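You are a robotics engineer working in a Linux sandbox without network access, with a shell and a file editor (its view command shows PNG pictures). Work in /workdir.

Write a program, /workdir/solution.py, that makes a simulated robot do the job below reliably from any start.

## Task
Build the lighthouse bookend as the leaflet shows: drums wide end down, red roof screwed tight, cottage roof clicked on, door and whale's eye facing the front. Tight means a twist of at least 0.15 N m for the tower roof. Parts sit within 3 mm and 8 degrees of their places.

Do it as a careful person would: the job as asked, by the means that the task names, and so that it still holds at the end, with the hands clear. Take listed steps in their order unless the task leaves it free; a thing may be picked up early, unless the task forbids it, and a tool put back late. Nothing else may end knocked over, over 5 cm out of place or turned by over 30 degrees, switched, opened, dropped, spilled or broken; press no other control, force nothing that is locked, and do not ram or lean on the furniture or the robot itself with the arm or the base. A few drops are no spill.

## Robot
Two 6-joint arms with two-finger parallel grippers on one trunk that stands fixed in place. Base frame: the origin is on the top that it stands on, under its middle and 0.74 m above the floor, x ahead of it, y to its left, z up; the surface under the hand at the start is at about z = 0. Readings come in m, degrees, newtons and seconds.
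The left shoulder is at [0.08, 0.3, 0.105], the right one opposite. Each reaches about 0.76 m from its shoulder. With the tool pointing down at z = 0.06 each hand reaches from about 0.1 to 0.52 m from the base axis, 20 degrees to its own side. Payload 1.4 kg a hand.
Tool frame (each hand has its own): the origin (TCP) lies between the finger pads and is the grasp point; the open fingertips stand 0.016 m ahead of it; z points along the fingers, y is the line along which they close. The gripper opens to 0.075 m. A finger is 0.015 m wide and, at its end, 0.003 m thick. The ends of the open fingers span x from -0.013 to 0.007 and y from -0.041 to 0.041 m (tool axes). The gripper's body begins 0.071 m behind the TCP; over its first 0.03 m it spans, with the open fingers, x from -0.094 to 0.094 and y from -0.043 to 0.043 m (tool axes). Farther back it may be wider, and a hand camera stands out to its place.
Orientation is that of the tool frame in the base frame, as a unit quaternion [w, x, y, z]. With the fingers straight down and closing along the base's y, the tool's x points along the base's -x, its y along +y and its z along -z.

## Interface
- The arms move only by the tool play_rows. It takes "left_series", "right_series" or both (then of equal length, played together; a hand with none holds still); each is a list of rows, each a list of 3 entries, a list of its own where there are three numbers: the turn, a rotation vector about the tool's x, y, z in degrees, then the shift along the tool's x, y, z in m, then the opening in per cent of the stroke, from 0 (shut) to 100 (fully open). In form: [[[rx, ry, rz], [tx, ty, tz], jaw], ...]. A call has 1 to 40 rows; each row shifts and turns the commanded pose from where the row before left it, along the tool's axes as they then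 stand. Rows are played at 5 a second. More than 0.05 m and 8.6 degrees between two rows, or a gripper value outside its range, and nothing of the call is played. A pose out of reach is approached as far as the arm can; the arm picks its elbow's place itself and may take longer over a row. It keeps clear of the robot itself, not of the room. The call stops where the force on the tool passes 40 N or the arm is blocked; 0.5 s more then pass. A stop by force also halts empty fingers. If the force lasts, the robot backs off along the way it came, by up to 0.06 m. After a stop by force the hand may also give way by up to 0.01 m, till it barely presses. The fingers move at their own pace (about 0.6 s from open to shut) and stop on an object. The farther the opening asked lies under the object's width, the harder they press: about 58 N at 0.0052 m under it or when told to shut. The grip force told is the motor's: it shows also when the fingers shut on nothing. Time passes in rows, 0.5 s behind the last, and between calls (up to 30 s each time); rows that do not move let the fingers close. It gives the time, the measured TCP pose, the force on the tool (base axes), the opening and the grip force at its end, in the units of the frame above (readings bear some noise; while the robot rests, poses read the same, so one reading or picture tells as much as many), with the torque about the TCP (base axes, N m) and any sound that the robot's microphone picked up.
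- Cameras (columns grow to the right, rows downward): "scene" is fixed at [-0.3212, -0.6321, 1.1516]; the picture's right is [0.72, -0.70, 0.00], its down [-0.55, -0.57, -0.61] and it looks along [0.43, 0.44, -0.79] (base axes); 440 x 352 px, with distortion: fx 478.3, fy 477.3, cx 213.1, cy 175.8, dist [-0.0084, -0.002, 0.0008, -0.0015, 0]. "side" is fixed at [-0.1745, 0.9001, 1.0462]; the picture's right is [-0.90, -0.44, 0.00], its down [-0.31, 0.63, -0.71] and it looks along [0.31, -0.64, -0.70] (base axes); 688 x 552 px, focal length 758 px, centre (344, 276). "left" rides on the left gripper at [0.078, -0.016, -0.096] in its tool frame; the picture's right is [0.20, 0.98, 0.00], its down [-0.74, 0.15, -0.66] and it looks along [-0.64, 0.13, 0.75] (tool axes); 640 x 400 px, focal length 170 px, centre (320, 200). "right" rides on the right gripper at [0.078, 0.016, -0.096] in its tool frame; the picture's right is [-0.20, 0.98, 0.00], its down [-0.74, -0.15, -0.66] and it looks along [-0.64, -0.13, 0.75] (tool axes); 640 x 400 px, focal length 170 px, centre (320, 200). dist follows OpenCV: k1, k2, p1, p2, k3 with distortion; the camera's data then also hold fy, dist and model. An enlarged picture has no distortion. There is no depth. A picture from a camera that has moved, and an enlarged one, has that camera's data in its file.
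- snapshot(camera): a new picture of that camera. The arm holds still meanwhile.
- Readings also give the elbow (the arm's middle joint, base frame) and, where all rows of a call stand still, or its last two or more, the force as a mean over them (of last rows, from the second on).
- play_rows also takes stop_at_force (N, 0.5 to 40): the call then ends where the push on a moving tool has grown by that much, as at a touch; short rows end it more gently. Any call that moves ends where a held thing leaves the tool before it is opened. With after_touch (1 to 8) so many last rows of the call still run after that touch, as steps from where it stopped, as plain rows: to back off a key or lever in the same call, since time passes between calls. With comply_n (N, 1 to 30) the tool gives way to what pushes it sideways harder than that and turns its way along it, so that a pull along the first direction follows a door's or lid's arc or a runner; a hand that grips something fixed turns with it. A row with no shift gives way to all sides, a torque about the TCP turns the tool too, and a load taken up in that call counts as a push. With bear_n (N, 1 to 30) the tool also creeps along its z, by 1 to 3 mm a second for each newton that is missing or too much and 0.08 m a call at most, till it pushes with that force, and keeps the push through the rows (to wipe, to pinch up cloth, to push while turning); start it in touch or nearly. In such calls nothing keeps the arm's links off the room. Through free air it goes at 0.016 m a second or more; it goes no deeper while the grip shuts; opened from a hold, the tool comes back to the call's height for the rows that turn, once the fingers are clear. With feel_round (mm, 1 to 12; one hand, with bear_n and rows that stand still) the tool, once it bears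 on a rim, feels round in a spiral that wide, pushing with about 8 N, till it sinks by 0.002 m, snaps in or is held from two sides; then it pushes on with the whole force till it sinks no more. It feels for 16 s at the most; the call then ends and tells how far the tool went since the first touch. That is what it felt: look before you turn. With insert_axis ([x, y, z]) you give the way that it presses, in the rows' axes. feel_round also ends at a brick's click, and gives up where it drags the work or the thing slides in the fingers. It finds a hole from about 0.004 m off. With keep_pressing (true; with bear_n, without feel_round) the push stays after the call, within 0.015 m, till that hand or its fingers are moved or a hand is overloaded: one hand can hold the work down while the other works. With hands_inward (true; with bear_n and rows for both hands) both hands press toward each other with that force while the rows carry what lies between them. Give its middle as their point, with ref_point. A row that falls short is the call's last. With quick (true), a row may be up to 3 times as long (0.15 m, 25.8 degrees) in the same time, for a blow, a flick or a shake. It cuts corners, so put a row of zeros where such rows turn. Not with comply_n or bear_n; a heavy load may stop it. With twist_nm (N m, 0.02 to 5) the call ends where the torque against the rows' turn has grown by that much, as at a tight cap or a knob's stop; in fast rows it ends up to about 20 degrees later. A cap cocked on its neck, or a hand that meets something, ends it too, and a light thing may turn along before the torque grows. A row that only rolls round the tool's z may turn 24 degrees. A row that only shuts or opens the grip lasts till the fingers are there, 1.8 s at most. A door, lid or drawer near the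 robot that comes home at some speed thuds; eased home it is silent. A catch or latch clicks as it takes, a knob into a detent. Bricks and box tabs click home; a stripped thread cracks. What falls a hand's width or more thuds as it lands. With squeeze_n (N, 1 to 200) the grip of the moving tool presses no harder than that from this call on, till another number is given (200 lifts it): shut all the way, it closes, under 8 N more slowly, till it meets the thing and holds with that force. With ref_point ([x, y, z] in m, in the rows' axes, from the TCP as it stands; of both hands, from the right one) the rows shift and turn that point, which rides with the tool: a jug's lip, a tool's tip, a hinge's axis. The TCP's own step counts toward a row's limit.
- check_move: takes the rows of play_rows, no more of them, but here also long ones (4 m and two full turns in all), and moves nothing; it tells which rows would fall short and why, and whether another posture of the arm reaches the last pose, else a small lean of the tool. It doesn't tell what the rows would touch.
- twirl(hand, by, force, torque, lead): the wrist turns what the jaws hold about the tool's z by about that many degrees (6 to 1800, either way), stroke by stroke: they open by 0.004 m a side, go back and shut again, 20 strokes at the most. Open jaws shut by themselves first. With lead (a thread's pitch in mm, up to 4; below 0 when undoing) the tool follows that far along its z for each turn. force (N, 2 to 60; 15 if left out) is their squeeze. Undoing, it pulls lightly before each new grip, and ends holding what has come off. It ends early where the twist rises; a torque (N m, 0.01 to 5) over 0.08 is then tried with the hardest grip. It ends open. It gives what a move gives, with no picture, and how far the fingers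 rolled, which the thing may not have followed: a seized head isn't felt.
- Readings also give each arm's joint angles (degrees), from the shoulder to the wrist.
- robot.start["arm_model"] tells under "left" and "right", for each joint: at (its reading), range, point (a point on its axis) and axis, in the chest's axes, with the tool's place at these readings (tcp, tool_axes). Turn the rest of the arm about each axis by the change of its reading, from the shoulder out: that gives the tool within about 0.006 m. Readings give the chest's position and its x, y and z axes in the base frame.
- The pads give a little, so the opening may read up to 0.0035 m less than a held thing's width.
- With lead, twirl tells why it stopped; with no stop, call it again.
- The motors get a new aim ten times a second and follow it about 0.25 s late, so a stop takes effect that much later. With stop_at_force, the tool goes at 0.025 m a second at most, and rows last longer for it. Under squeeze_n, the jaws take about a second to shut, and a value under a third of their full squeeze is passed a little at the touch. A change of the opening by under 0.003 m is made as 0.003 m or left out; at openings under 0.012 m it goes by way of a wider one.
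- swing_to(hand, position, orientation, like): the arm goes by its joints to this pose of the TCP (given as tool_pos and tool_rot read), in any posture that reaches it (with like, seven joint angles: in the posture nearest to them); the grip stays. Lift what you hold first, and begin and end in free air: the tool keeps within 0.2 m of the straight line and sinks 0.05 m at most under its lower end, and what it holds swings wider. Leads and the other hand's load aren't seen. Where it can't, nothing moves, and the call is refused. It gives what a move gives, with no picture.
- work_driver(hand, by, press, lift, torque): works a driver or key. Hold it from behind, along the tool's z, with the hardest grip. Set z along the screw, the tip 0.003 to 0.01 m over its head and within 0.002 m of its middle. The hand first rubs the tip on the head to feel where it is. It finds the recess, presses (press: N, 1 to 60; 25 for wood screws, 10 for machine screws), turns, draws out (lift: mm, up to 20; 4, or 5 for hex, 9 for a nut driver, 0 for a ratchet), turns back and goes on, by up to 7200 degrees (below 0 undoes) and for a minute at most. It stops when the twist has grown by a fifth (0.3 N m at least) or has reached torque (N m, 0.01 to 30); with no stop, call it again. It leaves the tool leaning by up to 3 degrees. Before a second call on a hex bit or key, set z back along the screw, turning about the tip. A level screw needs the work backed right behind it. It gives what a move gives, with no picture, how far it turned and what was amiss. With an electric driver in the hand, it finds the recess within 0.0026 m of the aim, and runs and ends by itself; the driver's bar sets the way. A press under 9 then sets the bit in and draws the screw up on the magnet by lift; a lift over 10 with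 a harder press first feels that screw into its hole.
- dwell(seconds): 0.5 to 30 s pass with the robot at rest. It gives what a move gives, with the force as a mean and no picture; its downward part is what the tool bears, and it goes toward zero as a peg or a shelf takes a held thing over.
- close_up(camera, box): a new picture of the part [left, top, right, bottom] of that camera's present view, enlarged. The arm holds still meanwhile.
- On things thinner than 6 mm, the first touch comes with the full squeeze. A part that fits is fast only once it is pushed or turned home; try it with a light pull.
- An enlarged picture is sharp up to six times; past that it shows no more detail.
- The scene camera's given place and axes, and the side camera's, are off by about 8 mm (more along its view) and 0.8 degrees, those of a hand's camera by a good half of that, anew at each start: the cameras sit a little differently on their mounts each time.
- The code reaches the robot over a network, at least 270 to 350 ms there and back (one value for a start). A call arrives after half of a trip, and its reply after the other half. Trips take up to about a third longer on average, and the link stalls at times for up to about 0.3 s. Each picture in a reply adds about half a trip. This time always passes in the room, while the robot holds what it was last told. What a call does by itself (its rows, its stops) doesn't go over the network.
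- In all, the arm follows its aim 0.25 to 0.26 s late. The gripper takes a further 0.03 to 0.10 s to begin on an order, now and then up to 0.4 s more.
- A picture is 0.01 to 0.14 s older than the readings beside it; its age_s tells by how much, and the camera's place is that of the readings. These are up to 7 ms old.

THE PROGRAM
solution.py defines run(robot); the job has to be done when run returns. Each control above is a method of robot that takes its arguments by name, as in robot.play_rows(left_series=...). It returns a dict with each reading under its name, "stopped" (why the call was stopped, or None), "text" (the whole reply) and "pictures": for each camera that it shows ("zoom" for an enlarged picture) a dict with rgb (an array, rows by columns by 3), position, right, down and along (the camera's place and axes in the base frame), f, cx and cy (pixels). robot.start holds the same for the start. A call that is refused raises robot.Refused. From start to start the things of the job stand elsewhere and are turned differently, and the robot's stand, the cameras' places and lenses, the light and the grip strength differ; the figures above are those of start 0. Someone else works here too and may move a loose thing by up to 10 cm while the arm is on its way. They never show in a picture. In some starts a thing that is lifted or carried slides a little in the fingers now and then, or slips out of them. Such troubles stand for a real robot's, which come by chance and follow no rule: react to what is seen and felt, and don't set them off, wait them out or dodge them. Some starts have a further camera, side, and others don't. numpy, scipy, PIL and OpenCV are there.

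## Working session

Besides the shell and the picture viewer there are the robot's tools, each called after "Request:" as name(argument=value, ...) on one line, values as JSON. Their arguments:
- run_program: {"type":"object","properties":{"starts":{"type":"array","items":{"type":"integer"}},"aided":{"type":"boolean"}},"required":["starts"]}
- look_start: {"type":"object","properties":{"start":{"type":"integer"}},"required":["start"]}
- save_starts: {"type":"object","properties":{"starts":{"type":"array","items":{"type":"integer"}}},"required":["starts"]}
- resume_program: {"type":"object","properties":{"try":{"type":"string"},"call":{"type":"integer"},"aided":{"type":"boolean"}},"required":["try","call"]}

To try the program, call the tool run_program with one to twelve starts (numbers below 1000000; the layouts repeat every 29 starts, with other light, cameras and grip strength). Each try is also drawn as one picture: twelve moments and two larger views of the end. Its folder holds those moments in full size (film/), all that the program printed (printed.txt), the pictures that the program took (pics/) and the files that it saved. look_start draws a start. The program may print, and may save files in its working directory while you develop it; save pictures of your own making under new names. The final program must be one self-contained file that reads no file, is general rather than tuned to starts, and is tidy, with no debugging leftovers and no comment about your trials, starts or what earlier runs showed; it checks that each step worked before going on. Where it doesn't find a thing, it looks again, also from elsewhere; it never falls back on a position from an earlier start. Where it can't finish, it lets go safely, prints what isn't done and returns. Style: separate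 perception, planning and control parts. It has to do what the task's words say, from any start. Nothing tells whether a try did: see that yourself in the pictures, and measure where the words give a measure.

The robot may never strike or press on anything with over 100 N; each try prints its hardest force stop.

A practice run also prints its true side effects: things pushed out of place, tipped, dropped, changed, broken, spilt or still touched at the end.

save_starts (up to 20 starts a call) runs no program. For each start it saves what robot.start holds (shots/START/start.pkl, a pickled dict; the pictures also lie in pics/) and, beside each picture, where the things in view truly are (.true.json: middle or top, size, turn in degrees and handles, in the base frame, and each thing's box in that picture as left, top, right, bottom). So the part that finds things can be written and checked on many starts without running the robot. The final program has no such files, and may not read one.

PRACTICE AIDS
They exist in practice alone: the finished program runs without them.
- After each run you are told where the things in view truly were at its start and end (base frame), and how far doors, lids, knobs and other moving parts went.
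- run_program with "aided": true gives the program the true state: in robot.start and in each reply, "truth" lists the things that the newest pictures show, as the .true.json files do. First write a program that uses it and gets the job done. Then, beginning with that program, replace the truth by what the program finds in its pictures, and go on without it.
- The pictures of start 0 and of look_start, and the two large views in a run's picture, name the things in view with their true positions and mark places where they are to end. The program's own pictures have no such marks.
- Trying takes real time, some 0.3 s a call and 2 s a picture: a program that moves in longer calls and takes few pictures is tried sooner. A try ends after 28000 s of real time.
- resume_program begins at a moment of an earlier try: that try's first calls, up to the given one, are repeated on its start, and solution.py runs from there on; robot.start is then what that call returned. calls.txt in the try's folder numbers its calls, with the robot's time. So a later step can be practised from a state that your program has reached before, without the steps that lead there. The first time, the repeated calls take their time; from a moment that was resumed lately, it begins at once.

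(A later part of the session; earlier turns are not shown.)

```bash
cd /workdir && cat src/job.py
```

```text
from arm import *
from collections import Counter
from itertools import islice

SURVEY = [(-50, 0), (-35, -90), (0, 0), (35, 90), (55, 0)]
SQUEEZE, FULL_SQUEEZE = 30, 200
TWIST = 0.28
MOST_GOES = 12
AWKWARD = 8.0


class Job:
    """Takes the steps of the leaflet one by one, and checks each."""

    def __init__(self, robot):
        self.robot = robot
        self.scene = Scene(robot.start)
        self.planner = Planner(self.scene)
        self.arms = {hand: Arm(robot, hand, self.scene) for hand in HANDS}
        self.mounted = set()
        self.attempt = None
        self.goes_in_hand = 0
        self.base_missed = False
        self.tight = False

    # Getting about

    def move(self, arm, goal):
        for route in islice(self.planner.routes(arm.hand, arm.joints, goal, arm.gap, self.arms[OTHER[arm.hand]].points), 8):
            if arm.can_travel(route):
                return arm.travel(route)
        raise Setback('the arm finds no way')

    def park(self, arm):
        if np.abs(arm.joints - PARKED[arm.hand]).max() > 0.2:
            self.move(arm, PARKED[arm.hand])

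    def go(self, arm, goal):
        """Takes the hand to a posture by a clear route; the other arm makes room first."""
        self.park(self.arms[OTHER[arm.hand]])
        self.move(arm, goal)

    def approach(self, arm, T):
        """Goes to a pose. Near the base it first looks from above whether the base is still where it was."""
        goal, before = ik(arm.hand, T), self.scene.poses[BASE]
        if margin(goal) < 0:
            raise Setback('a pose is out of reach')
        if np.linalg.norm(T[:2, 3] - before[:2, 3]) < 0.3 and T[2, 3] < ROD_TOP:
            self.go(arm, self.planner.overlook(arm.hand, goal))
            view = arm.view()
            if view.shows(inv(view.camera) @ before, DECK * UP):
                self.scene.find_base(view)
            if pose_gap(before, self.scene.poses[BASE]) > 0.015:
                return False
        self.go(arm, goal)
        return True

    # Looking

    def look_round(self, arm):
        """Looks for the base and all loose parts from where the hand is. Gives the view."""
        scene, view = self.scene, arm.view()
        if arm.hand not in self.mounted and scene.calibrate_fingers(view):
            self.mounted.add(arm.hand)
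        fit = scene.find_base(view)
        log('survey', arm.hand, arm.hand in self.mounted, fit and fit.quality, np.degrees(scene.calibration.errors(arm.hand)[0]), scene.calibration.errors(arm.hand)[1] * 1e3)  # DEV
        if arm.hand in scene.calibrated:
            held = [part.whole for part, _ in scene.held.values()]
            scene.find_parts(view, [part for part in PARTS if part not in scene.seated + held])
        return view

    def survey(self):
        """Raises both hands and looks all over the table with each."""
        for arm in self.arms.values():
            heading = arm.joints[0]
            arm.line(pose(tool_rot(heading, 0.5), arm.tool[:3, 3] + rot_z(heading) @ [-0.03, 0, 0.12]), 0.02)
            arm.travel([PARKED[arm.hand]])
        for arm in self.arms.values():
            postures = survey_postures(arm.hand, SURVEY)
            spare = survey_postures(arm.hand, [(-75, 45), (-75, -45), (-25, 45), (-25, -45), (15, -45)])
            while postures:
                arm.travel([postures[0]])
                view = self.look_round(arm)
                if arm.hand in self.scene.calibrated:
                    self.scene.ground.see(view)
                    postures.pop(0)
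                elif spare:
                    postures = postures[1:2] + [spare.pop(0)] + postures[2:] + postures[:1]
                else:
                    break
            arm.travel([PARKED[arm.hand]])
        log('found', np.array([self.scene.merit.get(p, 0) for p in PARTS]), len(self.scene.unsure))  # DEV
        if BASE not in self.scene.poses:
            raise Setback('the base is nowhere to be seen')

    def tour(self, postures):
        """Takes the empty hands to these postures in turn, and gives each arm as it has got there."""
        for hand, q in postures:
            arm = self.arms[hand]
            if hand not in self.scene.held:
                arm.jaw = 100.0
            try:
                self.go(arm, q)
            except Setback:
                continue
            yield arm

    def hunt(self, part, place=None):
        """Looks for a part or the base from more and more places. Tells whether it was found."""
        scene = self.scene
        log('HUNT', part.name, place)  # DEV
        scene.glimpses.clear()
        near = [] if place is None else self.planner.vantages(place)[:4]
        for arm in self.tour(near + [(hand, q) for hand in HANDS for q in survey_postures(hand, SURVEY)]):
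            view = self.look_round(arm)
            if part in scene.lost_at and view.base is not None and self.sits(part, view):
                loose = part is COTTAGE_ROOF and not scene.clicked
                scene.set_place(part, self.planner.seat(part)) if loose else scene.set_seated(part)
                return True
            if view.base is not None if part is BASE else scene.knows(part):
                return True
        return False

    def measure(self, arm, part, turn):
        """Looks at the held part and the base in one picture. Gives the tool's pose that seats it, and how far off it is."""
        scene, view = self.scene, arm.view()
        picture = scene.see_held(view)
        if picture is None:
            raise Setback(f'the {part.name} is not seen in the fingers')
        fit = scene.find_base(view, [picture])
        keep('base', view.last, [(built_shape(tuple(scene.seated)), view.basefit.T)], view.own())  # DEV
        if fit is None:
            log('  no base', view.basefit.quality)  # DEV
            self.base_missed = True
            raise Setback('the base is not in sight')
        seat, grasp = view.camera @ fit.T @ part.seat, scene.held[arm.hand][1]
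        miss = inv(seat) @ view.camera @ view.tool @ grasp
        turn = pose(rot_z(turn if part.turns else yaw_of(miss)))
        log('  aim', fit.quality, mm(miss @ inv(turn)), 'entry %.0f' % (threading_height(part) * 1e3), tru('base'), tru(part.name))  # DEV
        return seat @ turn @ inv(grasp), miss @ inv(turn)

    # Taking and setting down

    def hold_on(self, arm, part):
        if arm.gap < 0.6 * min(width for width in part.widths if width):
            raise Setback(f'the {part.name} has slipped from the fingers')

    def check_held(self, arm):
        """Checks by the fingers and by eye that the part is still held, and measures how."""
        part, _ = self.scene.held[arm.hand]
        self.hold_on(arm, part)
        if self.scene.see_held(arm.view()) is None:
            raise Setback(f'the {part.name} is not seen in the fingers')

    def come_over(self, whole):
        """Brings a hand over the part and has a close look; plans anew where the part is not as it was.

        Gives the leg to go, or None where the part turns out to be on its seat or had to be laid clear first."""
        scene = self.scene
        for _ in range(10):
            last_place = scene.poses[whole][:3, 3] if whole in scene.poses else scene.lost_at.get(whole)
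            if not (scene.knows(whole) or self.hunt(whole, last_place)):
                if scene.trace_of(whole) is None:
                    raise Setback(f'the {whole.name} is nowhere to be seen')
                return self.lay_clear(scene.form(whole), scene.trace_of(whole))
            if whole in scene.seated:
                return None
            part = scene.form(whole)
            before, leg = scene.poses[part], (self.planner.next_leg if part is whole else self.planner.first_grip)(part)
            if leg is None or (part is not whole and leg.cost > AWKWARD):
                return self.lay_clear(part, before[:3, 3])
            arm, grip = self.arms[leg.grasp.hand], grip_pose(part, *leg.grasp[1:])
            log('PICK', part.name, whole.forms.index(part), leg.grasp.hand, round(np.degrees(leg.grasp.lean)), leg.grasp.step, leg.cost)  # DEV
            self.park(self.arms[OTHER[arm.hand]])
            if not arm.can_reach(before @ grip):
                self.planner.barred.append((arm.hand, before @ grip))
                continue
            self.attempt = (arm.hand, before @ grip)
            arm.jaw = 100 * opening(part, leg.grasp.step) / OPEN
            if not self.approach(arm, raised(before @ grip, LIFT)):
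                continue
            view = arm.view()
            if not scene.find_again(part, view, 0.035):
                self.planner.failed.append(self.attempt)
                scene.lose(part, before[:3, 3])
                scene.find_parts(view, [whole])
                continue
            scene.ground.see(view)
            T, gap = scene.poses[part] @ grip, opening(part, leg.grasp.step)
            cost = self.planner.cost(self.planner.space_at(part, scene.poses[part], False), arm.hand, part, T, gap, False)
            if part not in scene.unsure and pose_gap(before, scene.poses[part]) < 0.04 and cost < leg.cost + 0.7:
                if arm.can_reach(T):
                    return leg
        raise Setback(f'no hand gets over the {whole.name}')

    def close_on(self, arm, part, grasp, P):
        """Takes the open fingers the last bit of the way to the part at pose P, and grips it."""
        goal = P @ grip_pose(part, *grasp[1:])
        short = arm.settle(goal, 0.0013)
        log('  at part', short * 1e3, mm(inv(goal) @ arm.tool), np.array(arm.read('ft_force')))  # DEV
        if short > 0.006:
            raise Setback(f'the fingers do not get beside the {part.name}')
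        arm.grip(0, squeeze_n=SQUEEZE)
        log('  gripped', arm.gap * 1e3, arm.read('gripper_force'), mm(inv(goal) @ arm.tool))  # DEV
        if abs(arm.gap + 0.001 - part.width(grasp.step * STEP)) > (0.004 if part is part.whole else 0.008):
            raise Setback(f'the fingers did not close on the {part.name} as they should')
        self.scene.held[arm.hand] = (part, inv(arm.tool) @ P)

    def take(self, part, grasp):
        """Grips the part under the hand and lifts it."""
        scene, arm, grip = self.scene, self.arms[grasp.hand], grip_pose(part, *grasp[1:])
        clear = part.height - part.tips + 0.006
        for _ in range(3):
            before = scene.poses[part]
            arm.line(raised(before @ grip, clear), rest=1)
            if not scene.find_again(part, arm.view(), 0.008):
                raise Setback(f'the {part.name} is no longer under the hand')
            if pose_gap(raised(scene.poses[part] @ grip, clear), arm.tool) < 0.006:
                break
        P = scene.poses[part]
        arm.line(raised(P @ grip, clear - 0.002))
        self.close_on(arm, part, grasp, P)
        scene.forget(part)
        scene.lost_at.pop(part.whole, None)
        arm.line(raised(P @ grip, LIFT), 0.008)
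        self.check_held(arm)

    def hand_over(self, giver):
        """Passes a part that was picked up as it had fallen to the other hand, which stands it up."""
        scene, taker, (form, _) = self.scene, self.arms[OTHER[giver.hand]], self.scene.held[giver.hand]
        part, (cost, T, grasp) = form.whole, self.planner.meeting(giver.hand, giver.gap)
        log('MEET', cost, grasp, T is not None and mm(T))  # DEV
        if cost == np.inf:
            raise Setback(f'the other hand cannot get at the {part.name}')
        self.attempt, grip = (giver.hand, T), grip_pose(part, *grasp[1:])
        self.go(giver, ik(giver.hand, T))
        self.check_held(giver)
        P = giver.tool @ scene.held[giver.hand][1] @ form.frame
        taker.jaw = 100 * opening(part, grasp.step) / OPEN
        self.move(taker, ik(taker.hand, backed(P @ grip, STAND_OFF)))
        try:
            for back in (STAND_OFF, 0.045, 0.03):
                taker.line(backed(P @ grip, back), 0.006, rest=1)
                self.hold_on(giver, form)
                P = scene.see_offered(taker.view(), P, giver.gap)
                if P is None:
                    raise Setback(f'the other hand does not see the {part.name}')
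            self.close_on(taker, part, grasp, P)
            del scene.held[giver.hand]
        finally:
            empty = giver if taker.hand in scene.held else taker
            if empty.jaw == 0:
                empty.grip(empty.gap + 0.011)
            empty.line(backed(empty.aim, 0.05), 0.008)
        scene.unsure.add(part)
        self.check_held(taker)
        self.put_by(taker)

    def lay_clear(self, part, place):
        """Pinches a part that leans on something or lies in a corner, any way it can, and lays it on open ground."""
        self.scene.lose(part, place)
        leg = self.planner.rough_leg(place)
        log('CLEAR', part.name, place, leg and leg[:2], tru(part.name))  # DEV
        if leg is None:
            raise Setback(f'the {part.name} cannot be reached')
        arm, grip = self.arms[leg.grasp.hand], grip_pose(LUMP, *leg.grasp[1:])
        self.planner.failed.append((arm.hand, moved(grip, place)))
        arm.jaw = 100.0
        for T, gap in ((moved(grip, place), 0), (leg.goal @ grip, OPEN)):
            self.go(arm, ik(arm.hand, raised(T, LIFT)))
            arm.line(raised(T, 0.025), 0.006)
            arm.touch_down(0.04)
            arm.grip(gap, squeeze_n=SQUEEZE)
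            self.scene.lose(part, T[:3, 3] * [1, 1, 0])
            arm.rise(LIFT)
            log('  pinched', arm.gap * 1e3)  # DEV
            if arm.gap < 0.004:
                raise Setback(f'the fingers got no hold of the {part.name}')

    def let_go(self, arm, rise):
        """Opens the fingers a little and draws the hand straight up."""
        arm.grip(arm.gap + 0.011)
        self.scene.held.pop(arm.hand, None)
        arm.rise(rise)

    def set_down(self, arm, part, goal):
        """Stands the held part on the table."""
        scene = self.scene
        self.attempt = (arm.hand, goal @ inv(scene.held[arm.hand][1]))
        if not self.approach(arm, raised(self.attempt[1], LIFT)):
            raise Setback('the base does not stay in its place')
        self.hold_on(arm, part)
        scene.see_held(arm.view())
        T = goal @ inv(scene.held[arm.hand][1])
        arm.line(raised(T, 0.014), 0.006)
        if not arm.touch_down(0.04):
            raise Setback(f'the {part.name} finds no ground')
        self.hold_on(arm, part)
        place = arm.tool @ scene.held[arm.hand][1]
        log('  set down', mm(inv(goal) @ place))  # DEV
        self.let_go(arm, LIFT)
        scene.set_place(part, place)
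        scene.find_again(part, arm.view(), 0.015)

    # Building

    def come_to_seat(self, arm, part):
        """Brings the held part over its seat. Gives how it is turned there and the aim, or None where this grip won't do."""
        scene, entry = self.scene, threading_height(part)
        for _ in range(4):
            before, seat = scene.poses[BASE], self.planner.seat(part)
            cost, goal = self.planner.best_turn(arm.hand, seat, arm.gap + 0.019, True)
            log('PUT', cost)  # DEV
            if cost == np.inf:
                return None
            self.attempt = (arm.hand, goal @ inv(scene.held[arm.hand][1]))
            if self.approach(arm, raised(self.attempt[1], entry + HOVER)):
                self.hold_on(arm, part)
                turn = yaw_of(inv(seat) @ goal)
                aim, _ = self.measure(arm, part, turn)
                if pose_gap(before, scene.poses[BASE]) < 0.02 and pose_gap(aim, self.attempt[1]) < 0.03:
                    return turn, aim
        raise Setback('the base does not stay in its place')

    def steer(self, arm, goal):
        """Where to aim so that the held part makes up for most of its way to where the tool's pose `goal` would have it."""
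        grasp = self.scene.held[arm.hand][1]
        now, told, wanted = (T @ grasp for T in (arm.tool, arm.aim, goal))
        return pose(wanted[:3, :3], told[:3, 3] + (wanted - now)[:3, 3] * [0.75, 0.75, 1.0]) @ inv(grasp)

    def line_up(self, arm, part, turn, aim):
        """Brings the held part down to just above what it goes on or in, and mends the aim step by step."""
        entry = threading_height(part)
        for height in (0.010, 0.005, 0.002, 0.002, 0.002):
            arm.swirl(self.steer(arm, raised(aim, entry + height)), (0.003, 0.002), 11)
            self.hold_on(arm, part)
            aim, miss = self.measure(arm, part, turn)
            if height < 0.003 and np.linalg.norm(miss[:2, 3]) < 0.0012:
                break
        return aim

    def insert(self, arm, part, turn, aim):
        """Lowers the held part onto its seat, rubbing it in; where it bears on a rim, lifts it and tries in wider circles."""
        entry = threading_height(part)
        for width in (1.0, 1.25, 1.5):
            aim = self.line_up(arm, part, turn, aim)
            goal = self.steer(arm, raised(aim, entry - 0.006))
            for _ in range(2):
                arm.swirl(goal, width * np.array([0.0015, 0.0022, 0.0028, 0.003, 0.002]), 30)
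                self.hold_on(arm, part)
                aim, miss = self.measure(arm, part, turn)
                if not -0.0035 < miss[2, 3] - entry < 0.004:
                    break
                goal = self.steer(arm, raised(aim, miss[2, 3]))
            if (self.push_home if part.turns else self.slide_down)(arm, part, turn, aim, miss):
                return
            arm.line(raised(arm.aim, aim[2, 3] + entry + 0.014 - arm.aim[2, 3]), 0.006)
            if miss[2, 3] > entry + 0.004:
                break
        raise Setback(f'the {part.name} does not go onto its seat')

    def push_home(self, arm, part, turn, aim, miss):
        """Presses the whale, the cottage or its roof home, harder each time. Tells whether it went.

        The wrist gives under a hard push, so the next one starts with the part leaning as far the other way."""
        arm.grip(0, squeeze_n=FULL_SQUEEZE)
        for force in (6, 22, 28, 30) if part is COTTAGE_ROOF else (8, 16, 24):
            entered = miss[2, 3] < threading_height(part) - 0.002
            if not entered and (force > 10 or np.linalg.norm(miss[:2, 3]) > 0.0012):
                break
            if force > 22:
                arm.line(self.steer(arm, between(arm.tool, raised(aim, miss[2, 3]), 2.0)), 0.002, rest=1)
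            if force > 10 or miss[2, 3] > 0.002:
                arm.press(force)
                aim, miss = self.measure(arm, part, turn)
            if (self.scene.clicked and miss[2, 3] < 0.0022) if part is COTTAGE_ROOF else miss[2, 3] < 0.0012:
                return True
        return False

    def slide_down(self, arm, part, turn, aim, miss):
        """Takes a part of the tower down the rod as far as the hand can follow. Tells whether it is on the rod."""
        sunk = threading_height(part) - miss[2, 3]
        if part is TOWER_ROOF:
            return sunk > 0.003 and np.linalg.norm(miss[:2, 3]) < 0.002
        if sunk < 0.0035:
            return False
        start = arm.tool[2, 3]
        arm.line(raised(aim, release_height(part, aim)), 0.005, rest=1)
        return start - arm.tool[2, 3] > min(0.008, start - arm.aim[2, 3] - 0.004)

    def sits(self, part, view):
        """Tells whether this view shows the part on its seat, the right way round."""
        off = self.scene.off_seat(part, view)
        if off is None:
            return False
        slack = 0.006 if part is TOWER_ROOF and not self.tight else 0.0022
        turned = part.turns and abs(yaw_of(off)) > 0.12
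        return bool(np.linalg.norm(off[:2, 3]) < 0.0027 and -0.0025 < off[2, 3] < slack and off[2, 2] > 0.99 and not turned)

    def confirm(self, arm, part):
        """Checks, from several sides if need be, that a part that was let go sits on its seat."""
        sits = self.sits(part, arm.view())
        if part in RINGS:
            arm.rise(ROD_TOP + 0.025 - arm.aim[2, 3])
        place = self.planner.seat(part)[:3, 3]
        if not (sits or any(self.sits(part, other.view()) for other in self.tour(self.planner.vantages(place)[:4]))):
            self.scene.lose(part, place)
            raise Setback(f'the {part.name} is not on its seat')
        self.scene.set_seated(part)

    def build_in(self, part):
        """One go at getting a part onto its seat, or onto a spot from which that can be done."""
        scene = self.scene
        if not scene.held:
            leg, self.goes_in_hand = self.come_over(part), 0
            if leg is None:
                return
            self.take(scene.form(part), leg.grasp)
            if leg.goal is not None and np.linalg.norm(leg.goal[:3, 3] - self.planner.seat(part)[:3, 3]) > 0.03:
                return self.set_down(self.arms[leg.grasp.hand], part, leg.goal)
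        (hand, (form, _)), = scene.held.items()
        arm = self.arms[hand]
        self.goes_in_hand += 1
        if form is not part and self.goes_in_hand <= 2:
            return self.hand_over(arm)
        plan = self.come_to_seat(arm, part) if self.goes_in_hand <= 2 and part not in scene.unsure else None
        if plan is None:
            return self.put_by(arm)
        self.insert(arm, part, *plan)
        self.let_go(arm, 0.03)
        self.confirm(arm, part)

    def put_by(self, arm):
        """Sets down what the hand holds on a free spot."""
        part, _ = self.scene.held[arm.hand]
        goal = self.planner.resting_place(arm.hand, arm.gap + 0.011)
        if goal is None:
            raise Setback(f'there is no place to set the {part.name} down')
        self.set_down(arm, part, goal)

    def tighten(self):
        """Screws the roof down stroke by stroke, till it sits on the lantern and takes the twist twice running."""
        scene, part = self.scene, TOWER_ROOF
        cost, grasp, sweep = self.planner.stroke(self.planner.seat(part))
        log('SCREW', cost, grasp, np.degrees(sweep))  # DEV
        if cost == np.inf:
            raise Setback('no hand can turn the tower roof')
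        arm, grip, before = self.arms[grasp.hand], grip_pose(part, *grasp[1:]), scene.poses[BASE]
        self.attempt = (arm.hand, self.planner.seat(part) @ grip)
        arm.jaw = 100 * opening(part, 0) / OPEN
        self.go(arm, ik(arm.hand, raised(self.attempt[1], HOVER + 0.01)))
        stops = 0
        for stroke in range(int(5 * 2 * np.pi / sweep) + 4):
            view = arm.view()
            off = scene.off_seat(part, view)
            if off is None or pose_gap(before, scene.poses[BASE]) > 0.02:
                self.base_missed = view.base is None
                raise Setback('the tower roof is not where it was')
            if stops >= 2:
                break
            axis = (view.camera @ view.base @ part.seat @ off)[:3, 3]
            goal = upright(*axis, yaw_of(self.planner.seat(part))) @ grip
            if stroke == 0:
                arm.line(raised(goal, 0.03))
            arm.settle(goal, 0.0012)
            arm.grip(0, squeeze_n=FULL_SQUEEZE)
            if abs(arm.gap + 0.001 - part.width(0)) > 0.004:
                raise Setback('the fingers did not close on the tower roof as they should')
            start = arm.aim
            arm.line(raised(start, -0.002))
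            free = arm.swivel(axis, -sweep, 0.09, twist_nm=TWIST)
            stops = stops + 1 if not free and 'torque' in str(scene.reply['stopped']) else 0
            turned = (yaw_of(start @ inv(arm.aim)) + 1) % (2 * np.pi) - 1
            log('  stroke', free, np.degrees(turned), np.array(arm.read('torque')), extra(scene.reply))  # DEV
            arm.grip(0.046)
            arm.swivel(axis, turned, 0.13)
        arm.rise(0.04)
        self.tight = stops >= 2 and off[2, 3] < 0.001
        if not self.tight:
            raise Setback('the tower roof is not tight')

    def review(self):
        """Looks over the island once more; a part that is no longer on its seat has to be put on again."""
        doubtful = [WHALE, COTTAGE_ROOF]
        for arm in self.tour(self.planner.vantages(self.planner.seat(COTTAGE_ROOF)[:3, 3])[:6]):
            view = arm.view()
            doubtful = [part for part in doubtful if not self.sits(part, view)]
            if not doubtful:
                return
        for part in doubtful:
            self.scene.seated.remove(part)
            self.scene.lose(part, self.planner.seat(part)[:3, 3])
        raise Setback(f'the {doubtful[0].name} is no longer on its seat')

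    # Setbacks and the whole

    def withdraw(self):
        """Takes the hands out of the work, and finds out what they still hold."""
        scene = self.scene
        if self.attempt:
            self.planner.failed.append(self.attempt)
        self.attempt = None
        for arm in self.arms.values():
            part, _ = scene.held.get(arm.hand, (None, None))
            if arm.jaw == 0:
                arm.grip(0 if part else arm.gap + 0.011)
            by_rod = np.linalg.norm(arm.tool[:2, 3] - self.planner.seat(TOWER_ROOF)[:2, 3]) < 0.05
            arm.rise((ROD_TOP + 0.035 if by_rod else 0.1) - arm.tool[2, 3])
            if part and arm.gap < 0.004:
                log('LOST', part.name, arm.gap, tru(part.name))  # DEV
                scene.lose(part, at_height(arm.tool[:2, 3], 0.0))
                del scene.held[arm.hand]
                arm.grip(OPEN)

    def recover(self):
        """After a setback: withdraws, and looks for the base if it was missed."""
        self.withdraw()
        if self.base_missed and not self.hunt(BASE):
            raise Setback('the base is nowhere to be seen')
        self.base_missed = False

    def remaining(self):
        return [part for part in PARTS if part not in self.scene.seated]

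    def work(self):
        """Does the next open step again and again, till all is done or one step has taken too many goes."""
        goes, set_back = Counter(), False
        while True:
            step = (self.remaining() + ['tighten'] * (not self.tight) + ['review'])[0]
            goes[step] += 1
            if goes[step] > MOST_GOES:
                raise Setback('a step has failed too often')
            try:
                if set_back:
                    self.recover()
                set_back = False
                if step == 'review':
                    return self.review()
                self.tighten() if step == 'tighten' else self.build_in(step)
            except (Setback, self.robot.Refused) as why:
                log('SETBACK', why)  # DEV
                print('Setback:', why)
                set_back = True

    def finish(self):
        """Sets down what is still held and takes the hands clear."""
        for arm in self.arms.values():
            for _ in range(3 * (BASE in self.scene.poses)):
                try:
                    if self.attempt:
                        self.withdraw()
                    if arm.hand in self.scene.held:
                        self.put_by(arm)
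                    self.park(arm)
                    break
                except (Setback, self.robot.Refused) as why:
                    print('Setback:', why)


def run(robot):
    robot = Spy(robot)  # DEV
    job = Job(robot)
    try:
        job.survey()
        job.work()
        job.attempt = None
    except (Setback, robot.Refused) as why:
        print('Stopped:', why)
    job.finish()
    undone = [f'the {part.name} is not in place' for part in job.remaining()] + ['the tower roof is not tight'] * (not job.tight)
    print('Not done: ' + '; '.join(undone) if undone else 'The bookend is built.')
```

```bash
cd /workdir && cat src/arm.py && cat build.py
```

```text
from plan import *
from log import *  # DEV


def between(A, B, share):
    return pose(A[:3, :3] @ rot(share * rotvec(A[:3, :3].T @ B[:3, :3])), A[:3, 3] + share * (B[:3, 3] - A[:3, 3]))


class Setback(Exception):
    """A step did not work out and has to be planned anew."""


class Arm:
    """One arm. Its methods take true poses and joint angles; the calibration turns them into the robot's readings."""

    def __init__(self, robot, hand, scene):
        self.robot, self.hand, self.scene = robot, hand, scene
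        self.command = self.reading
        self.trust = 8
        self.jaw = 100.0

    def read(self, name):
        return self.scene.reply[f'{self.hand}_{name}']

    @property
    def reading(self):
        return reading_of(self.scene.reply, self.hand)

    @property
    def gap(self):
        return self.read('gripper_width')

    def joints_at(self, reading):
        return self.scene.calibration.posture(self.hand, reading)

    @property
    def joints(self):
        return self.joints_at(self.reading)

    @property
    def tool(self):
        return fk(self.hand, self.joints)

    @property
    def aim(self):
        """The true pose that the arm is told to hold."""
        return fk(self.hand, self.joints_at(self.command))

    @property
    def points(self):
        """Points all over the hand and what it holds."""
        part, grasp = self.scene.held.get(self.hand, (None, None))
        return apply(self.tool, np.vstack([hand_skin(self.hand, round(self.gap / MM)), *([apply(grasp, skin(part))] if part else [])]))

    def view(self):
        view = View(self.robot, self.hand, self.gap, self.scene)
        check_mount(view, self)  # DEV
        return view

    def rows(self, path):
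        poses = [self.command] + self.scene.calibration.readings(self.hand, path)
        steps = [twist(inv(A) @ B) for A, B in zip(poses, poses[1:])]
        return [[np.degrees(step[:3]).tolist(), step[3:].tolist(), self.jaw] for step in steps], poses[-1]

    def send(self, rows, **options):
        self.scene.reply = self.robot.play_rows(**{f'{self.hand}_series': rows}, **options)
        if self.scene.held.get(self.hand, [None])[0] is COTTAGE_ROOF:
            self.scene.clicked |= any(sound in str(self.scene.reply.get('heard')) for sound in ('snap', 'click'))

    def play(self, path, **options):
        """Plays one row for each posture of the path. Tells whether all were played."""
        for first in range(0, len(path), 40):
            rows, self.command = self.rows(path[first:first + 40])
            self.send(rows, **options)
            cut = self.scene.reply['stopped'] or any('out of reach' in key for key in self.scene.reply)
            if cut and 'stop_at_force' not in options: log('   stop', self.scene.reply['stopped'], [(k, self.scene.reply[k]) for k in self.scene.reply if 'out of reach' in k])  # DEV
            if cut or 'bear_n' in options:
                self.command, self.trust = self.reading, 0
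            if cut:
                return False
        return True

    def recall(self):
        """The robot's own aim is lost after a stop; in free air the readings tell where it lies."""
        self.trust = min(self.trust + 1, 8)
        self.command = between(self.command, self.reading, 1 / self.trust)

    def paced(self, route):
        """One posture for each row on the way through these postures, starting and ending gently."""
        route = np.array([self.joints_at(self.command), *route])
        fine = np.vstack([np.linspace(a, b, 30, endpoint=False) for a, b in zip(route, route[1:])] + [route[-1]])
        poses = [fk(self.hand, q) for q in fine]
        steps = np.array([twist(inv(A) @ B) for A, B in zip(poses, poses[1:])]).reshape(-1, 2, 3)
        run = np.append(0, np.cumsum((np.linalg.norm(steps, axis=2) / [0.13, 0.04]).max(1) + 1e-9))
        pace = np.concatenate([[0.3, 0.65], np.ones(int(max(run[-1] - 1.2, 0))), [0.65, 0.35, 0.15, 0.05]])
        at = np.cumsum(pace) / pace.sum() * run[-1]
        return list(np.array([np.interp(at, run, joint) for joint in fine.T]).T)

    def can_travel(self, route):
        """Asks the robot whether it would go through these postures."""
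        path = self.paced(route)
        rows, _ = self.rows(path[::-(len(path) // 40 + 1)][::-1])
        try:
            text = self.robot.check_move(**{f'{self.hand}_series': rows})['text']
        except self.robot.Refused:
            return False
        if 'fall short' in text: log('   check', text[:150])  # DEV
        return 'fall short' not in text

    def can_reach(self, T):
        """Asks the robot whether it would come down to this pose from above."""
        postures = [ik(self.hand, raised(T, height)) for height in (LIFT, LIFT / 2, 0.0)]
        return self.can_travel([drawn(self.joints, 1.0), drawn(postures[0], 1.0), *postures])

    def travel(self, route):
        if not self.play(self.paced(route)):
            raise Setback('the arm did not get through')
        self.recall()

    def trace(self, poses, **options):
        path = [ik(self.hand, T) for T in poses]
        if any(margin(q) < -0.1 for q in path):
            raise Setback('a pose is out of reach')
        return self.play(path, **options)

    def line(self, goal, step=0.012, rest=0, **options):
        """Goes straight to a pose, by `step` metres a row, and stands still for `rest` rows."""
        start = self.aim
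        change = twist(inv(start) @ goal)
        count = int(max(np.linalg.norm(change[:3]) / min(0.12, 8 * step), np.linalg.norm(change[3:]) / step)) + 1
        return self.trace([between(start, goal, k / count) for k in range(1, count + 1)] + [goal] * rest, **options)

    def settle(self, goal, tolerance):
        """Goes to a pose nearby, and makes up for what the soft joints leave short. Gives what is still missing."""
        self.line(goal, 0.006, rest=1)
        for _ in range(3):
            short = goal[:3, 3] - self.tool[:3, 3]
            if not tolerance < np.linalg.norm(short) < 0.008:
                break
            self.line(pose(self.aim[:3, :3], self.aim[:3, 3] + 0.6 * short), rest=1)
        return float(np.linalg.norm(goal[:3, 3] - self.tool[:3, 3]))

    def swirl(self, goal, radii, rows):
        """Sinks to a pose close by in small circles of these radii, which keep the joints from sticking."""
        if pose_gap(self.aim, goal) > 0.015:
            self.line(raised(goal, 0.008), 0.005)
        start, counts = moved(self.aim, at_height((goal - self.aim)[:2, 3], 0.0)), np.arange(rows + 1)
        sizes = np.interp(counts, np.linspace(0, rows, len(radii) + 1), [*radii, 0.0])
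        self.trace([moved(between(start, goal, min(1.0, (k + 1) / (0.55 * rows))), size * rot_z(0.4 * np.pi * k)[:, 0])
                    for k, size in zip(counts, sizes)])

    def touch_down(self, depth):
        """Goes down in short steps till the hand no longer follows, and takes the push off. Tells whether it met something."""
        for _ in range(round(depth / 0.0035)):
            before = self.tool[2, 3]
            self.line(raised(self.aim, -0.0035), 0.002)
            if before - self.tool[2, 3] < 0.001:
                self.line(raised(self.aim, 0.004))
                return True
        return False

    def swivel(self, axis, angle, step, **options):
        """Turns the hand about the upright line through a point, by `step` radians a row."""
        start, count = self.aim, int(abs(angle) / step) + 1
        turns = [pose(None, axis) @ pose(rot_z(angle * k / count)) @ pose(None, -axis) for k in range(1, count + 1)]
        return self.trace([turn @ start for turn in turns], **options)

    def rise(self, height):
        """Goes straight up by this much, or as far as the arm reaches."""
        while height > 0.005 and margin(ik(self.hand, raised(self.aim, height))) < 0.03:
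            height -= 0.005
        if height > 0.005:
            self.line(raised(self.aim, height), 0.008)
            self.recall()

    def grip(self, gap, **options):
        self.jaw = float(np.clip(100 * gap / OPEN, 0, 100))
        self.send([[[0, 0, 0], [0, 0, 0], self.jaw]], **options)

    def press(self, force):
        """Bears straight down with this force, and then takes the push off."""
        down = (-self.tool[2, :3]).tolist()
        self.play([self.joints_at(self.command)] * int(4 + force / 3), bear_n=force, insert_axis=down)
        log('   pressed', force, np.array(self.read('ft_force')))  # DEV
        self.relax()

    def relax(self):
        """Takes the push off a hand that bears on something: a stop by force draws the arm's aim back to the hand."""
        for _ in range(3):
            if not self.line(raised(self.aim, -0.006), 0.001, stop_at_force=0.5):
                break
        self.command, self.trust = self.reading, 0
        for _ in range(12):
            if self.read('ft_force')[2] < 8 or self.reading[2, 3] > self.command[2, 3] + 0.002:
                break
            held_at = self.command
            log('   still pushing', np.array(self.read('ft_force')))  # DEV
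            self.line(raised(self.aim, 0.005), 0.003)
            self.command = held_at
        self.command = self.reading
"""python build.py  -> writes the self-contained solution.py (and a copy final.py)"""
import re,sys
HEAD='''"""Builds the lighthouse bookend with two arms and their hand cameras.

Perception fits edge models of the kit to the pictures and calibrates the arms on the base. Planning chooses grips,
resting places and routes. Control moves the arms and takes the leaflet's steps, checking each before the next.
"""
'''
SECTIONS=[('GEOMETRY: poses, the arms, and models of the kit',['kin','solid','shapes']),('PERCEPTION',['vis','calib','scene']),('PLANNING',['plan']),('CONTROL',['arm','job'])]
MODS={m for _,ms in SECTIONS for m in ms}|{'log'}
imports=set(); body=''
for title,mods in SECTIONS:
    body+='\n\n# '+'='*118+'\n# '+title+'\n# '+'='*118+'\n'
    for k,m in enumerate(mods):
        lines=[]
        for l in open(f'/workdir/src/{m}.py').read().split('\n'):
            if l.rstrip().endswith('# DEV'): continue
            g=re.match(r'(from|import) (\S+)',l)
            if g:
                if g.group(2) not in MODS: imports.add(l)
                continue
            lines.append(l)
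        t='\n'.join(lines).strip('\n')+'\n'
        body+=('\n\n' if k or t.startswith(('def','class')) else '\n')+t
froms={}; plain=[]
for l in imports:
    g=re.match(r'from (\S+) import (.*)',l)
    if g: froms.setdefault(g.group(1),set()).update(x.strip() for x in g.group(2).split(','))
    else: plain.append(l)
line=lambda m:f"from {m} import {', '.join(sorted(froms[m]))}"
std=[line(m) for m in sorted(froms) if not m.startswith('scipy')]; third=sorted(plain)+[line(m) for m in sorted(froms) if m.startswith('scipy')]
text=HEAD+'\n'.join(std)+'\n\n'+'\n'.join(third)+'\n'+body[1:]
open('/workdir/final.py','w').write(text)
if 'no' not in sys.argv: open('/workdir/solution.py','w').write(text)
compile(text,'s','exec'); print(len(text.split('\n')),'lines; longest',max(map(len,text.split('\n'))))
for w in ('log(','keep(','tru(','DEV','sighting(','mm('):
    for l in text.split('\n'):
        if re.search(r'(?<![\w.])'+re.escape(w),l): print('LEFT',l)
```

Request:
run_program(starts=[109,110,111,112,113,114], aided=true)

```text
start 109: the program ran to its end; ended at 1213 s after 818 calls; force stops 0; side effects: none; picture: runs/056_start109/film.png
truly, at the start (base frame, m): bookend base middle [0.373, -0.182, 0.083], turned 1.0 degrees; rock disc middle [0.115, -0.052, 0.007], turned 152.0 degrees; large red drum middle [0.298, 0.181, 0.018], turned -100.0 degrees; large white drum middle [0.284, 0.098, 0.018], turned -100.0 degrees; small red drum middle [0.269, 0.014, 0.016], turned -100.0 degrees; small white drum middle [0.21, 0.197, 0.016], turned -100.0 degrees; gallery disc middle [0.171, -0.171, 0.006], turned 79.0 degrees; lantern drum middle [0.374, 0.027, 0.016], turned -110.0 degrees; toy cottage middle [0.238, -0.443, 0.023], turned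 -148.0 degrees; toy whale middle [0.265, -0.54, 0.027], turned -69.0 degrees; tower roof middle [0.392, 0.141, 0.022], turned -175.0 degrees; cottage roof middle [0.326, -0.391, 0.017], turned -69.0 degrees; island tray middle [0.319, -0.458, 0.01], turned -69.0 degrees; tower tray middle [0.284, 0.098, 0.006], turned -100.0 degrees; lighthouse bookend leaflet middle [0.624, -0.15, 0.133], turned -90.0 degrees
truly, at the end (base frame, m): bookend base middle [0.373, -0.182, 0.083], turned 1.0 degrees; rock disc middle [0.35, -0.164, 0.031], turned 106.0 degrees; large red drum middle [0.35, -0.164, 0.05], turned -157.0 degrees; large white drum middle [0.35, -0.164, 0.074], turned -144.0 degrees; small red drum middle [0.35, -0.165, 0.096], turned -146.0 degrees; small white drum middle [0.35, -0.165, 0.116], turned -148.0 degrees; gallery disc middle [0.35, -0.164, 0.131], turned 110.0 degrees; lantern drum middle [0.35, -0.164, 0.147], turned -152.0 degrees; toy cottage middle [0.438, -0.155, 0.041], turned 0.0 degrees; toy whale middle [0.416, -0.219, 0.031], turned 1.0 degrees; tower roof middle [0.35, -0.164, 0.172], turned 176.0 degrees; cottage roof middle [0.438, -0.155, 0.061], turned 1.0 degrees; island tray middle [0.319, -0.458, 0.01], turned -69.0 degrees; tower tray middle [0.284, 0.098, 0.006], turned -100.0 degrees
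The bookend is built.

start 110: the program ran to its end; ended at 1121 s after 802 calls; force stops 0; side effects: none; picture: runs/056_start110/film.png
truly, at the start (base frame, m): bookend base middle [0.318, 0.007, 0.083], turned -4.0 degrees; rock disc middle [0.135, 0.151, 0.007], turned 65.0 degrees; large red drum middle [0.328, 0.435, 0.018], turned -91.0 degrees; large white drum middle [0.314, 0.36, 0.018], turned -125.0 degrees; small red drum middle [0.325, 0.265, 0.016], turned -91.0 degrees; small white drum middle [0.259, 0.431, 0.016], turned 9.0 degrees; gallery disc middle [0.211, 0.368, 0.012], turned 25.0 degrees; lantern drum middle [0.406, 0.303, 0.016], turned -168.0 degrees; toy cottage middle [0.228, -0.2, 0.023], turned 86.0 degrees; toy whale middle [0.234, -0.309, 0.027], turned -92.0 degrees; tower roof middle [0.404, 0.397, 0.022], turned -10.0 degrees; cottage roof middle [0.349, -0.196, 0.017], turned -92.0 degrees; tower tray middle [0.326, 0.35, 0.006], turned -91.0 degrees; island tray middle [0.317, -0.255, 0.01], turned -92.0 degrees; lighthouse bookend leaflet middle [0.608, 0.036, 0.133], turned -90.0 degrees
truly, at the end (base frame, m): bookend base middle [0.318, 0.007, 0.083], turned -4.0 degrees; rock disc middle [0.297, 0.026, 0.031], turned 166.0 degrees; large red drum middle [0.297, 0.026, 0.05], turned -82.0 degrees; large white drum middle [0.297, 0.026, 0.074], turned 140.0 degrees; small red drum middle [0.297, 0.027, 0.096], turned -140.0 degrees; small white drum middle [0.297, 0.027, 0.116], turned -85.0 degrees; gallery disc middle [0.297, 0.026, 0.131], turned 6.0 degrees; lantern drum middle [0.297, 0.026, 0.147], turned 131.0 degrees; toy cottage middle [0.385, 0.028, 0.041], turned -4.0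 degrees; toy whale middle [0.358, -0.034, 0.031], turned -4.0 degrees; tower roof middle [0.297, 0.026, 0.172], turned -84.0 degrees; cottage roof middle [0.385, 0.028, 0.061], turned -4.0 degrees; tower tray middle [0.326, 0.35, 0.006], turned -91.0 degrees; island tray middle [0.316, -0.255, 0.01], turned -92.0 degrees
The bookend is built.

start 111: the program ran to its end; ended at 1227 s after 842 calls; force stops 0; side effects: none; picture: runs/056_start111/film.png
truly, at the start (base frame, m): bookend base middle [0.284, -0.066, 0.083], turned 148.0 degrees; rock disc middle [0.242, 0.154, 0.013], turned -34.0 degrees; large red drum middle [0.355, 0.315, 0.018], turned -90.0 degrees; large white drum middle [0.355, 0.23, 0.018], turned -90.0 degrees; small red drum middle [0.337, 0.143, 0.016], turned 95.0 degrees; small white drum middle [0.252, 0.321, 0.016], turned 76.0 degrees; gallery disc middle [0.393, 0.436, 0.006], turned -106.0 degrees; lantern drum middle [0.463, 0.181, 0.016], turned 125.0 degrees; toy cottage middle [0.224, -0.321, 0.023], turned -83.0 degrees; toy whale middle [0.236, -0.384, 0.025], turned -156.0 degrees; tower roof middle [0.445, 0.273, 0.022], turned -90.0 degrees; cottage roof middle [0.333, -0.306, 0.017], turned -83.0 degrees; tower tray middle [0.355, 0.23, 0.006], turned -90.0 degrees; island tray middle [0.311, -0.37, 0.01], turned -83.0 degrees; lighthouse bookend leaflet middle [0.629, -0.086, 0.133], turned -89.0 degrees
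truly, at the end (base frame, m): bookend base middle [0.252, -0.02, 0.083], turned 149.0 degrees; rock disc middle [0.261, -0.047, 0.031], turned 9.0 degrees; large red drum middle [0.262, -0.047, 0.05], turned 151.0 degrees; large white drum middle [0.262, -0.047, 0.074], turned -94.0 degrees; small red drum middle [0.262, -0.048, 0.096], turned 121.0 degrees; small white drum middle [0.262, -0.047, 0.116], turned 79.0 degrees; gallery disc middle [0.262, -0.047, 0.131], turned 119.0 degrees; lantern drum middle [0.262, -0.047, 0.147], turned 63.0 degrees; toy cottage middle [0.182, -0.009, 0.041], turned 149.0 degrees; toy whale middle [0.235, 0.034, 0.031], turned 149.0 degrees; tower roof middle [0.261, -0.047, 0.172], turned -147.0 degrees; cottage roof middle [0.182, -0.009, 0.061], turned -31.0 degrees; island tray middle [0.311, -0.37, 0.01], turned -83.0 degrees; tower tray middle [0.355, 0.23, 0.006], turned -90.0 degrees
The bookend is built.

start 112: the program ran to its end; ended at 1150 s after 820 calls; force stops 0; side effects: none; picture: runs/056_start112/film.png
truly, at the start (base frame, m): bookend base middle [0.367, 0.269, 0.083], turned 26.0 degrees; rock disc middle [0.161, 0.493, 0.007], turned -45.0 degrees; large red drum middle [0.341, 0.622, 0.018], turned 155.0 degrees; large white drum middle [0.37, 0.516, 0.018], turned 134.0 degrees; small red drum middle [0.355, 0.445, 0.016], turned -90.0 degrees; small white drum middle [0.265, 0.615, 0.016], turned -90.0 degrees; gallery disc middle [0.253, 0.438, 0.012], turned -30.0 degrees; lantern drum middle [0.445, 0.487, 0.016], turned -90.0 degrees; toy cottage middle [0.235, 0.057, 0.023], turned -105.0 degrees; toy whale middle [0.209, -0.009, 0.025], turned -11.0 degrees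; tower roof middle [0.445, 0.573, 0.022], turned -90.0 degrees; cottage roof middle [0.341, 0.028, 0.017], turned -105.0 degrees; tower tray middle [0.355, 0.53, 0.006], turned -90.0 degrees; island tray middle [0.296, -0.022, 0.01], turned -105.0 degrees
truly, at the end (base frame, m): bookend base middle [0.367, 0.269, 0.083], turned 26.0 degrees; rock disc middle [0.34, 0.275, 0.031], turned -65.0 degrees; large red drum middle [0.34, 0.276, 0.05], turned 105.0 degrees; large white drum middle [0.34, 0.276, 0.074], turned 102.0 degrees; small red drum middle [0.339, 0.276, 0.096], turned -140.0 degrees; small white drum middle [0.339, 0.276, 0.116], turned -124.0 degrees; gallery disc middle [0.339, 0.276, 0.131], turned -94.0 degrees; lantern drum middle [0.34, 0.276, 0.147], turned -123.0 degrees; toy cottage middle [0.416, 0.321, 0.041], turned 25.0 degrees; toy whale middle [0.422, 0.253, 0.031], turned 26.0 degrees; tower roof middle [0.34, 0.276, 0.172], turned -135.0 degrees; cottage roof middle [0.416, 0.321, 0.061], turned -155.0 degrees; tower tray middle [0.355, 0.53, 0.006], turned -90.0 degrees
The bookend is built.

start 113: the program ran to its end; ended at 1226 s after 871 calls; force stops 0; side effects: none; picture: runs/056_start113/film.png
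truly, at the start (base frame, m): bookend base middle [0.327, 0.249, 0.083], turned -96.0 degrees; rock disc middle [0.184, 0.292, 0.007], turned 19.0 degrees; large red drum middle [0.355, 0.615, 0.018], turned -90.0 degrees; large white drum middle [0.355, 0.53, 0.018], turned -90.0 degrees; small red drum middle [0.366, 0.451, 0.016], turned -33.0 degrees; small white drum middle [0.265, 0.615, 0.016], turned -90.0 degrees; gallery disc middle [0.044, 0.581, 0.006], turned 135.0 degrees; lantern drum middle [0.448, 0.504, 0.016], turned -98.0 degrees; toy cottage middle [0.199, -0.007, 0.023], turned -82.0 degrees; toy whale middle [0.181, -0.109, 0.027], turned -94.0 degrees; tower roof middle [0.445, 0.573, 0.022], turned -90.0 degrees; cottage roof middle [0.299, 0.0, 0.017], turned -94.0 degrees; tower tray middle [0.355, 0.53, 0.006], turned -90.0 degrees; island tray middle [0.265, -0.058, 0.01], turned -94.0 degrees
truly, at the end (base frame, m): bookend base middle [0.326, 0.25, 0.083], turned -96.0 degrees; rock disc middle [0.346, 0.27, 0.031], turned -11.0 degrees; large red drum middle [0.346, 0.27, 0.05], turned -98.0 degrees; large white drum middle [0.346, 0.27, 0.074], turned -81.0 degrees; small red drum middle [0.346, 0.27, 0.096], turned 3.0 degrees; small white drum middle [0.346, 0.27, 0.116], turned -112.0 degrees; gallery disc middle [0.346, 0.27, 0.131], turned 39.0 degrees; lantern drum middle [0.346, 0.27, 0.147], turned 166.0 degrees; toy cottage middle [0.346, 0.182, 0.041], turned -96.0 degrees; toy whale middle [0.284, 0.211, 0.031], turned -96.0 degrees; tower roof middle [0.346, 0.27, 0.172], turned -139.0 degrees; cottage roof middle [0.346, 0.182, 0.061], turned -96.0 degrees; tower tray middle [0.355, 0.53, 0.006], turned -90.0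 degrees
Setback: the arm did not get through
The bookend is built.

start 114: the program ran to its end; ended at 1282 s after 920 calls; force stops 0; side effects: none; picture: runs/056_start114/film.png
truly, at the start (base frame, m): bookend base middle [0.253, 0.293, 0.083], turned -179.0 degrees; rock disc middle [0.207, 0.524, 0.013], turned -105.0 degrees; large red drum middle [0.314, 0.596, 0.018], turned -90.0 degrees; large white drum middle [0.313, 0.493, 0.018], turned 37.0 degrees; small red drum middle [0.314, 0.426, 0.016], turned -90.0 degrees; small white drum middle [0.224, 0.596, 0.016], turned -90.0 degrees; gallery disc middle [0.148, 0.711, 0.006], turned -87.0 degrees; lantern drum middle [0.404, 0.468, 0.016], turned -90.0 degrees; toy cottage middle [0.164, 0.045, 0.023], turned -90.0 degrees; toy whale middle [0.152, -0.028, 0.026], turned 162.0 degrees; tower roof middle [0.404, 0.554, 0.022], turned -90.0 degrees; cottage roof middle [0.274, 0.045, 0.017], turned -90.0 degrees; tower tray middle [0.314, 0.511, 0.006], turned -90.0 degrees; island tray middle [0.244, -0.015, 0.01], turned -90.0 degrees
truly, at the end (base frame, m): bookend base middle [0.253, 0.291, 0.083], turned -180.0 degrees; rock disc middle [0.275, 0.273, 0.031], turned -122.0 degrees; large red drum middle [0.275, 0.273, 0.05], turned -124.0 degrees; large white drum middle [0.275, 0.273, 0.074], turned 12.0 degrees; small red drum middle [0.275, 0.273, 0.096], turned -119.0 degrees; small white drum middle [0.275, 0.273, 0.116], turned -104.0 degrees; gallery disc middle [0.275, 0.273, 0.131], turned -178.0 degrees; lantern drum middle [0.275, 0.273, 0.147], turned -134.0 degrees; toy cottage middle [0.187, 0.265, 0.041], turned -180.0 degrees; toy whale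 middle [0.21, 0.328, 0.031], turned -180.0 degrees; tower roof middle [0.275, 0.273, 0.172], turned -148.0 degrees; cottage roof middle [0.187, 0.265, 0.061], turned 180.0 degrees; tower tray middle [0.314, 0.511, 0.006], turned -90.0 degrees
The bookend is built.
```

```bash
cd /workdir && ./sm 056 && W=220 ./lg 056_start113 | grep -B6 -A6 SETBACK
```

```text
== 056_start109 picks 12 aims 68 strokes 12 end  816 1204.5
== 056_start110 picks 12 aims 62 strokes 11 end  800 1112.6
== 056_start111 picks 12 aims 61 strokes 12 end  840 1211.8
  70   76.4   base put anew [-0.8 -0.9 1.4 deg | 60.2 -30.4 2.8 mm]
== 056_start112 picks 12 aims 60 strokes 14 end  818 1144.1
== 056_start113 picks 15 aims 61 strokes 14 end  869 1216.8
 374  503.3    stop stopped in row 5 (left hand): the held thing left the tool; the commanded pose is now the measured one []
 374  503.3 SETBACK the arm did not get through
 375  504.3 LOST large red drum 0.00 true [0.358, 0.611, 0.018] -92.0
 376  505.8 HUNT large red drum [0.31 0.57 0.  ]
== 056_start114 picks 16 aims 62 strokes 16 end  918 1274.6
 575  796.6 HUNT gallery disc [0.15 0.71 0.  ]
 589  810.3 HUNT gallery disc [0.15 0.71 0.  ]
 364 487.3 look large red drum 0 0.80 True [0.2 0.8 0.0 deg | -0.3 0.2 0.3 mm] true [0.355, 0.615, 0.018] -90.0
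 368 494.1 at part 0.28 [-0.0 -0.3 0.2 deg | -0.1 -0.1 -0.2 mm] [1. 0.6 1.5]
 369 496.1 gripped 46.60 26.20 [-0.2 -0.3 0.1 deg | 0.6 -0.5 0.8 mm]
 372 498.4 near large red drum 0.78 0.99 [0.2 0.8 0.0 deg | 0.4 0.3 0.0 mm]
 372 498.4 PUT 0.02
 374 503.3 stop stopped in row 5 (left hand): the held thing left the tool; the commanded pose is now the measured one []
 374 503.3 SETBACK the arm did not get through
 375 504.3 LOST large red drum 0.00 true [0.358, 0.611, 0.018] -92.0
 376 505.8 HUNT large red drum [0.31 0.57 0. ]
 380 508.2 survey left True None [ 0.32 -0.36 -0.5 -0.85 -0.85 -1.33] [-5.31 2.91 -2.59]
 383 508.2 forms large red drum 0.23 [0.85 0.35 0.53]
 386 508.2 PICK large red drum 0 left 30 3 0.19
 394 517.0 forms large red drum 0.16 [0.82 0.47 0.22]
```

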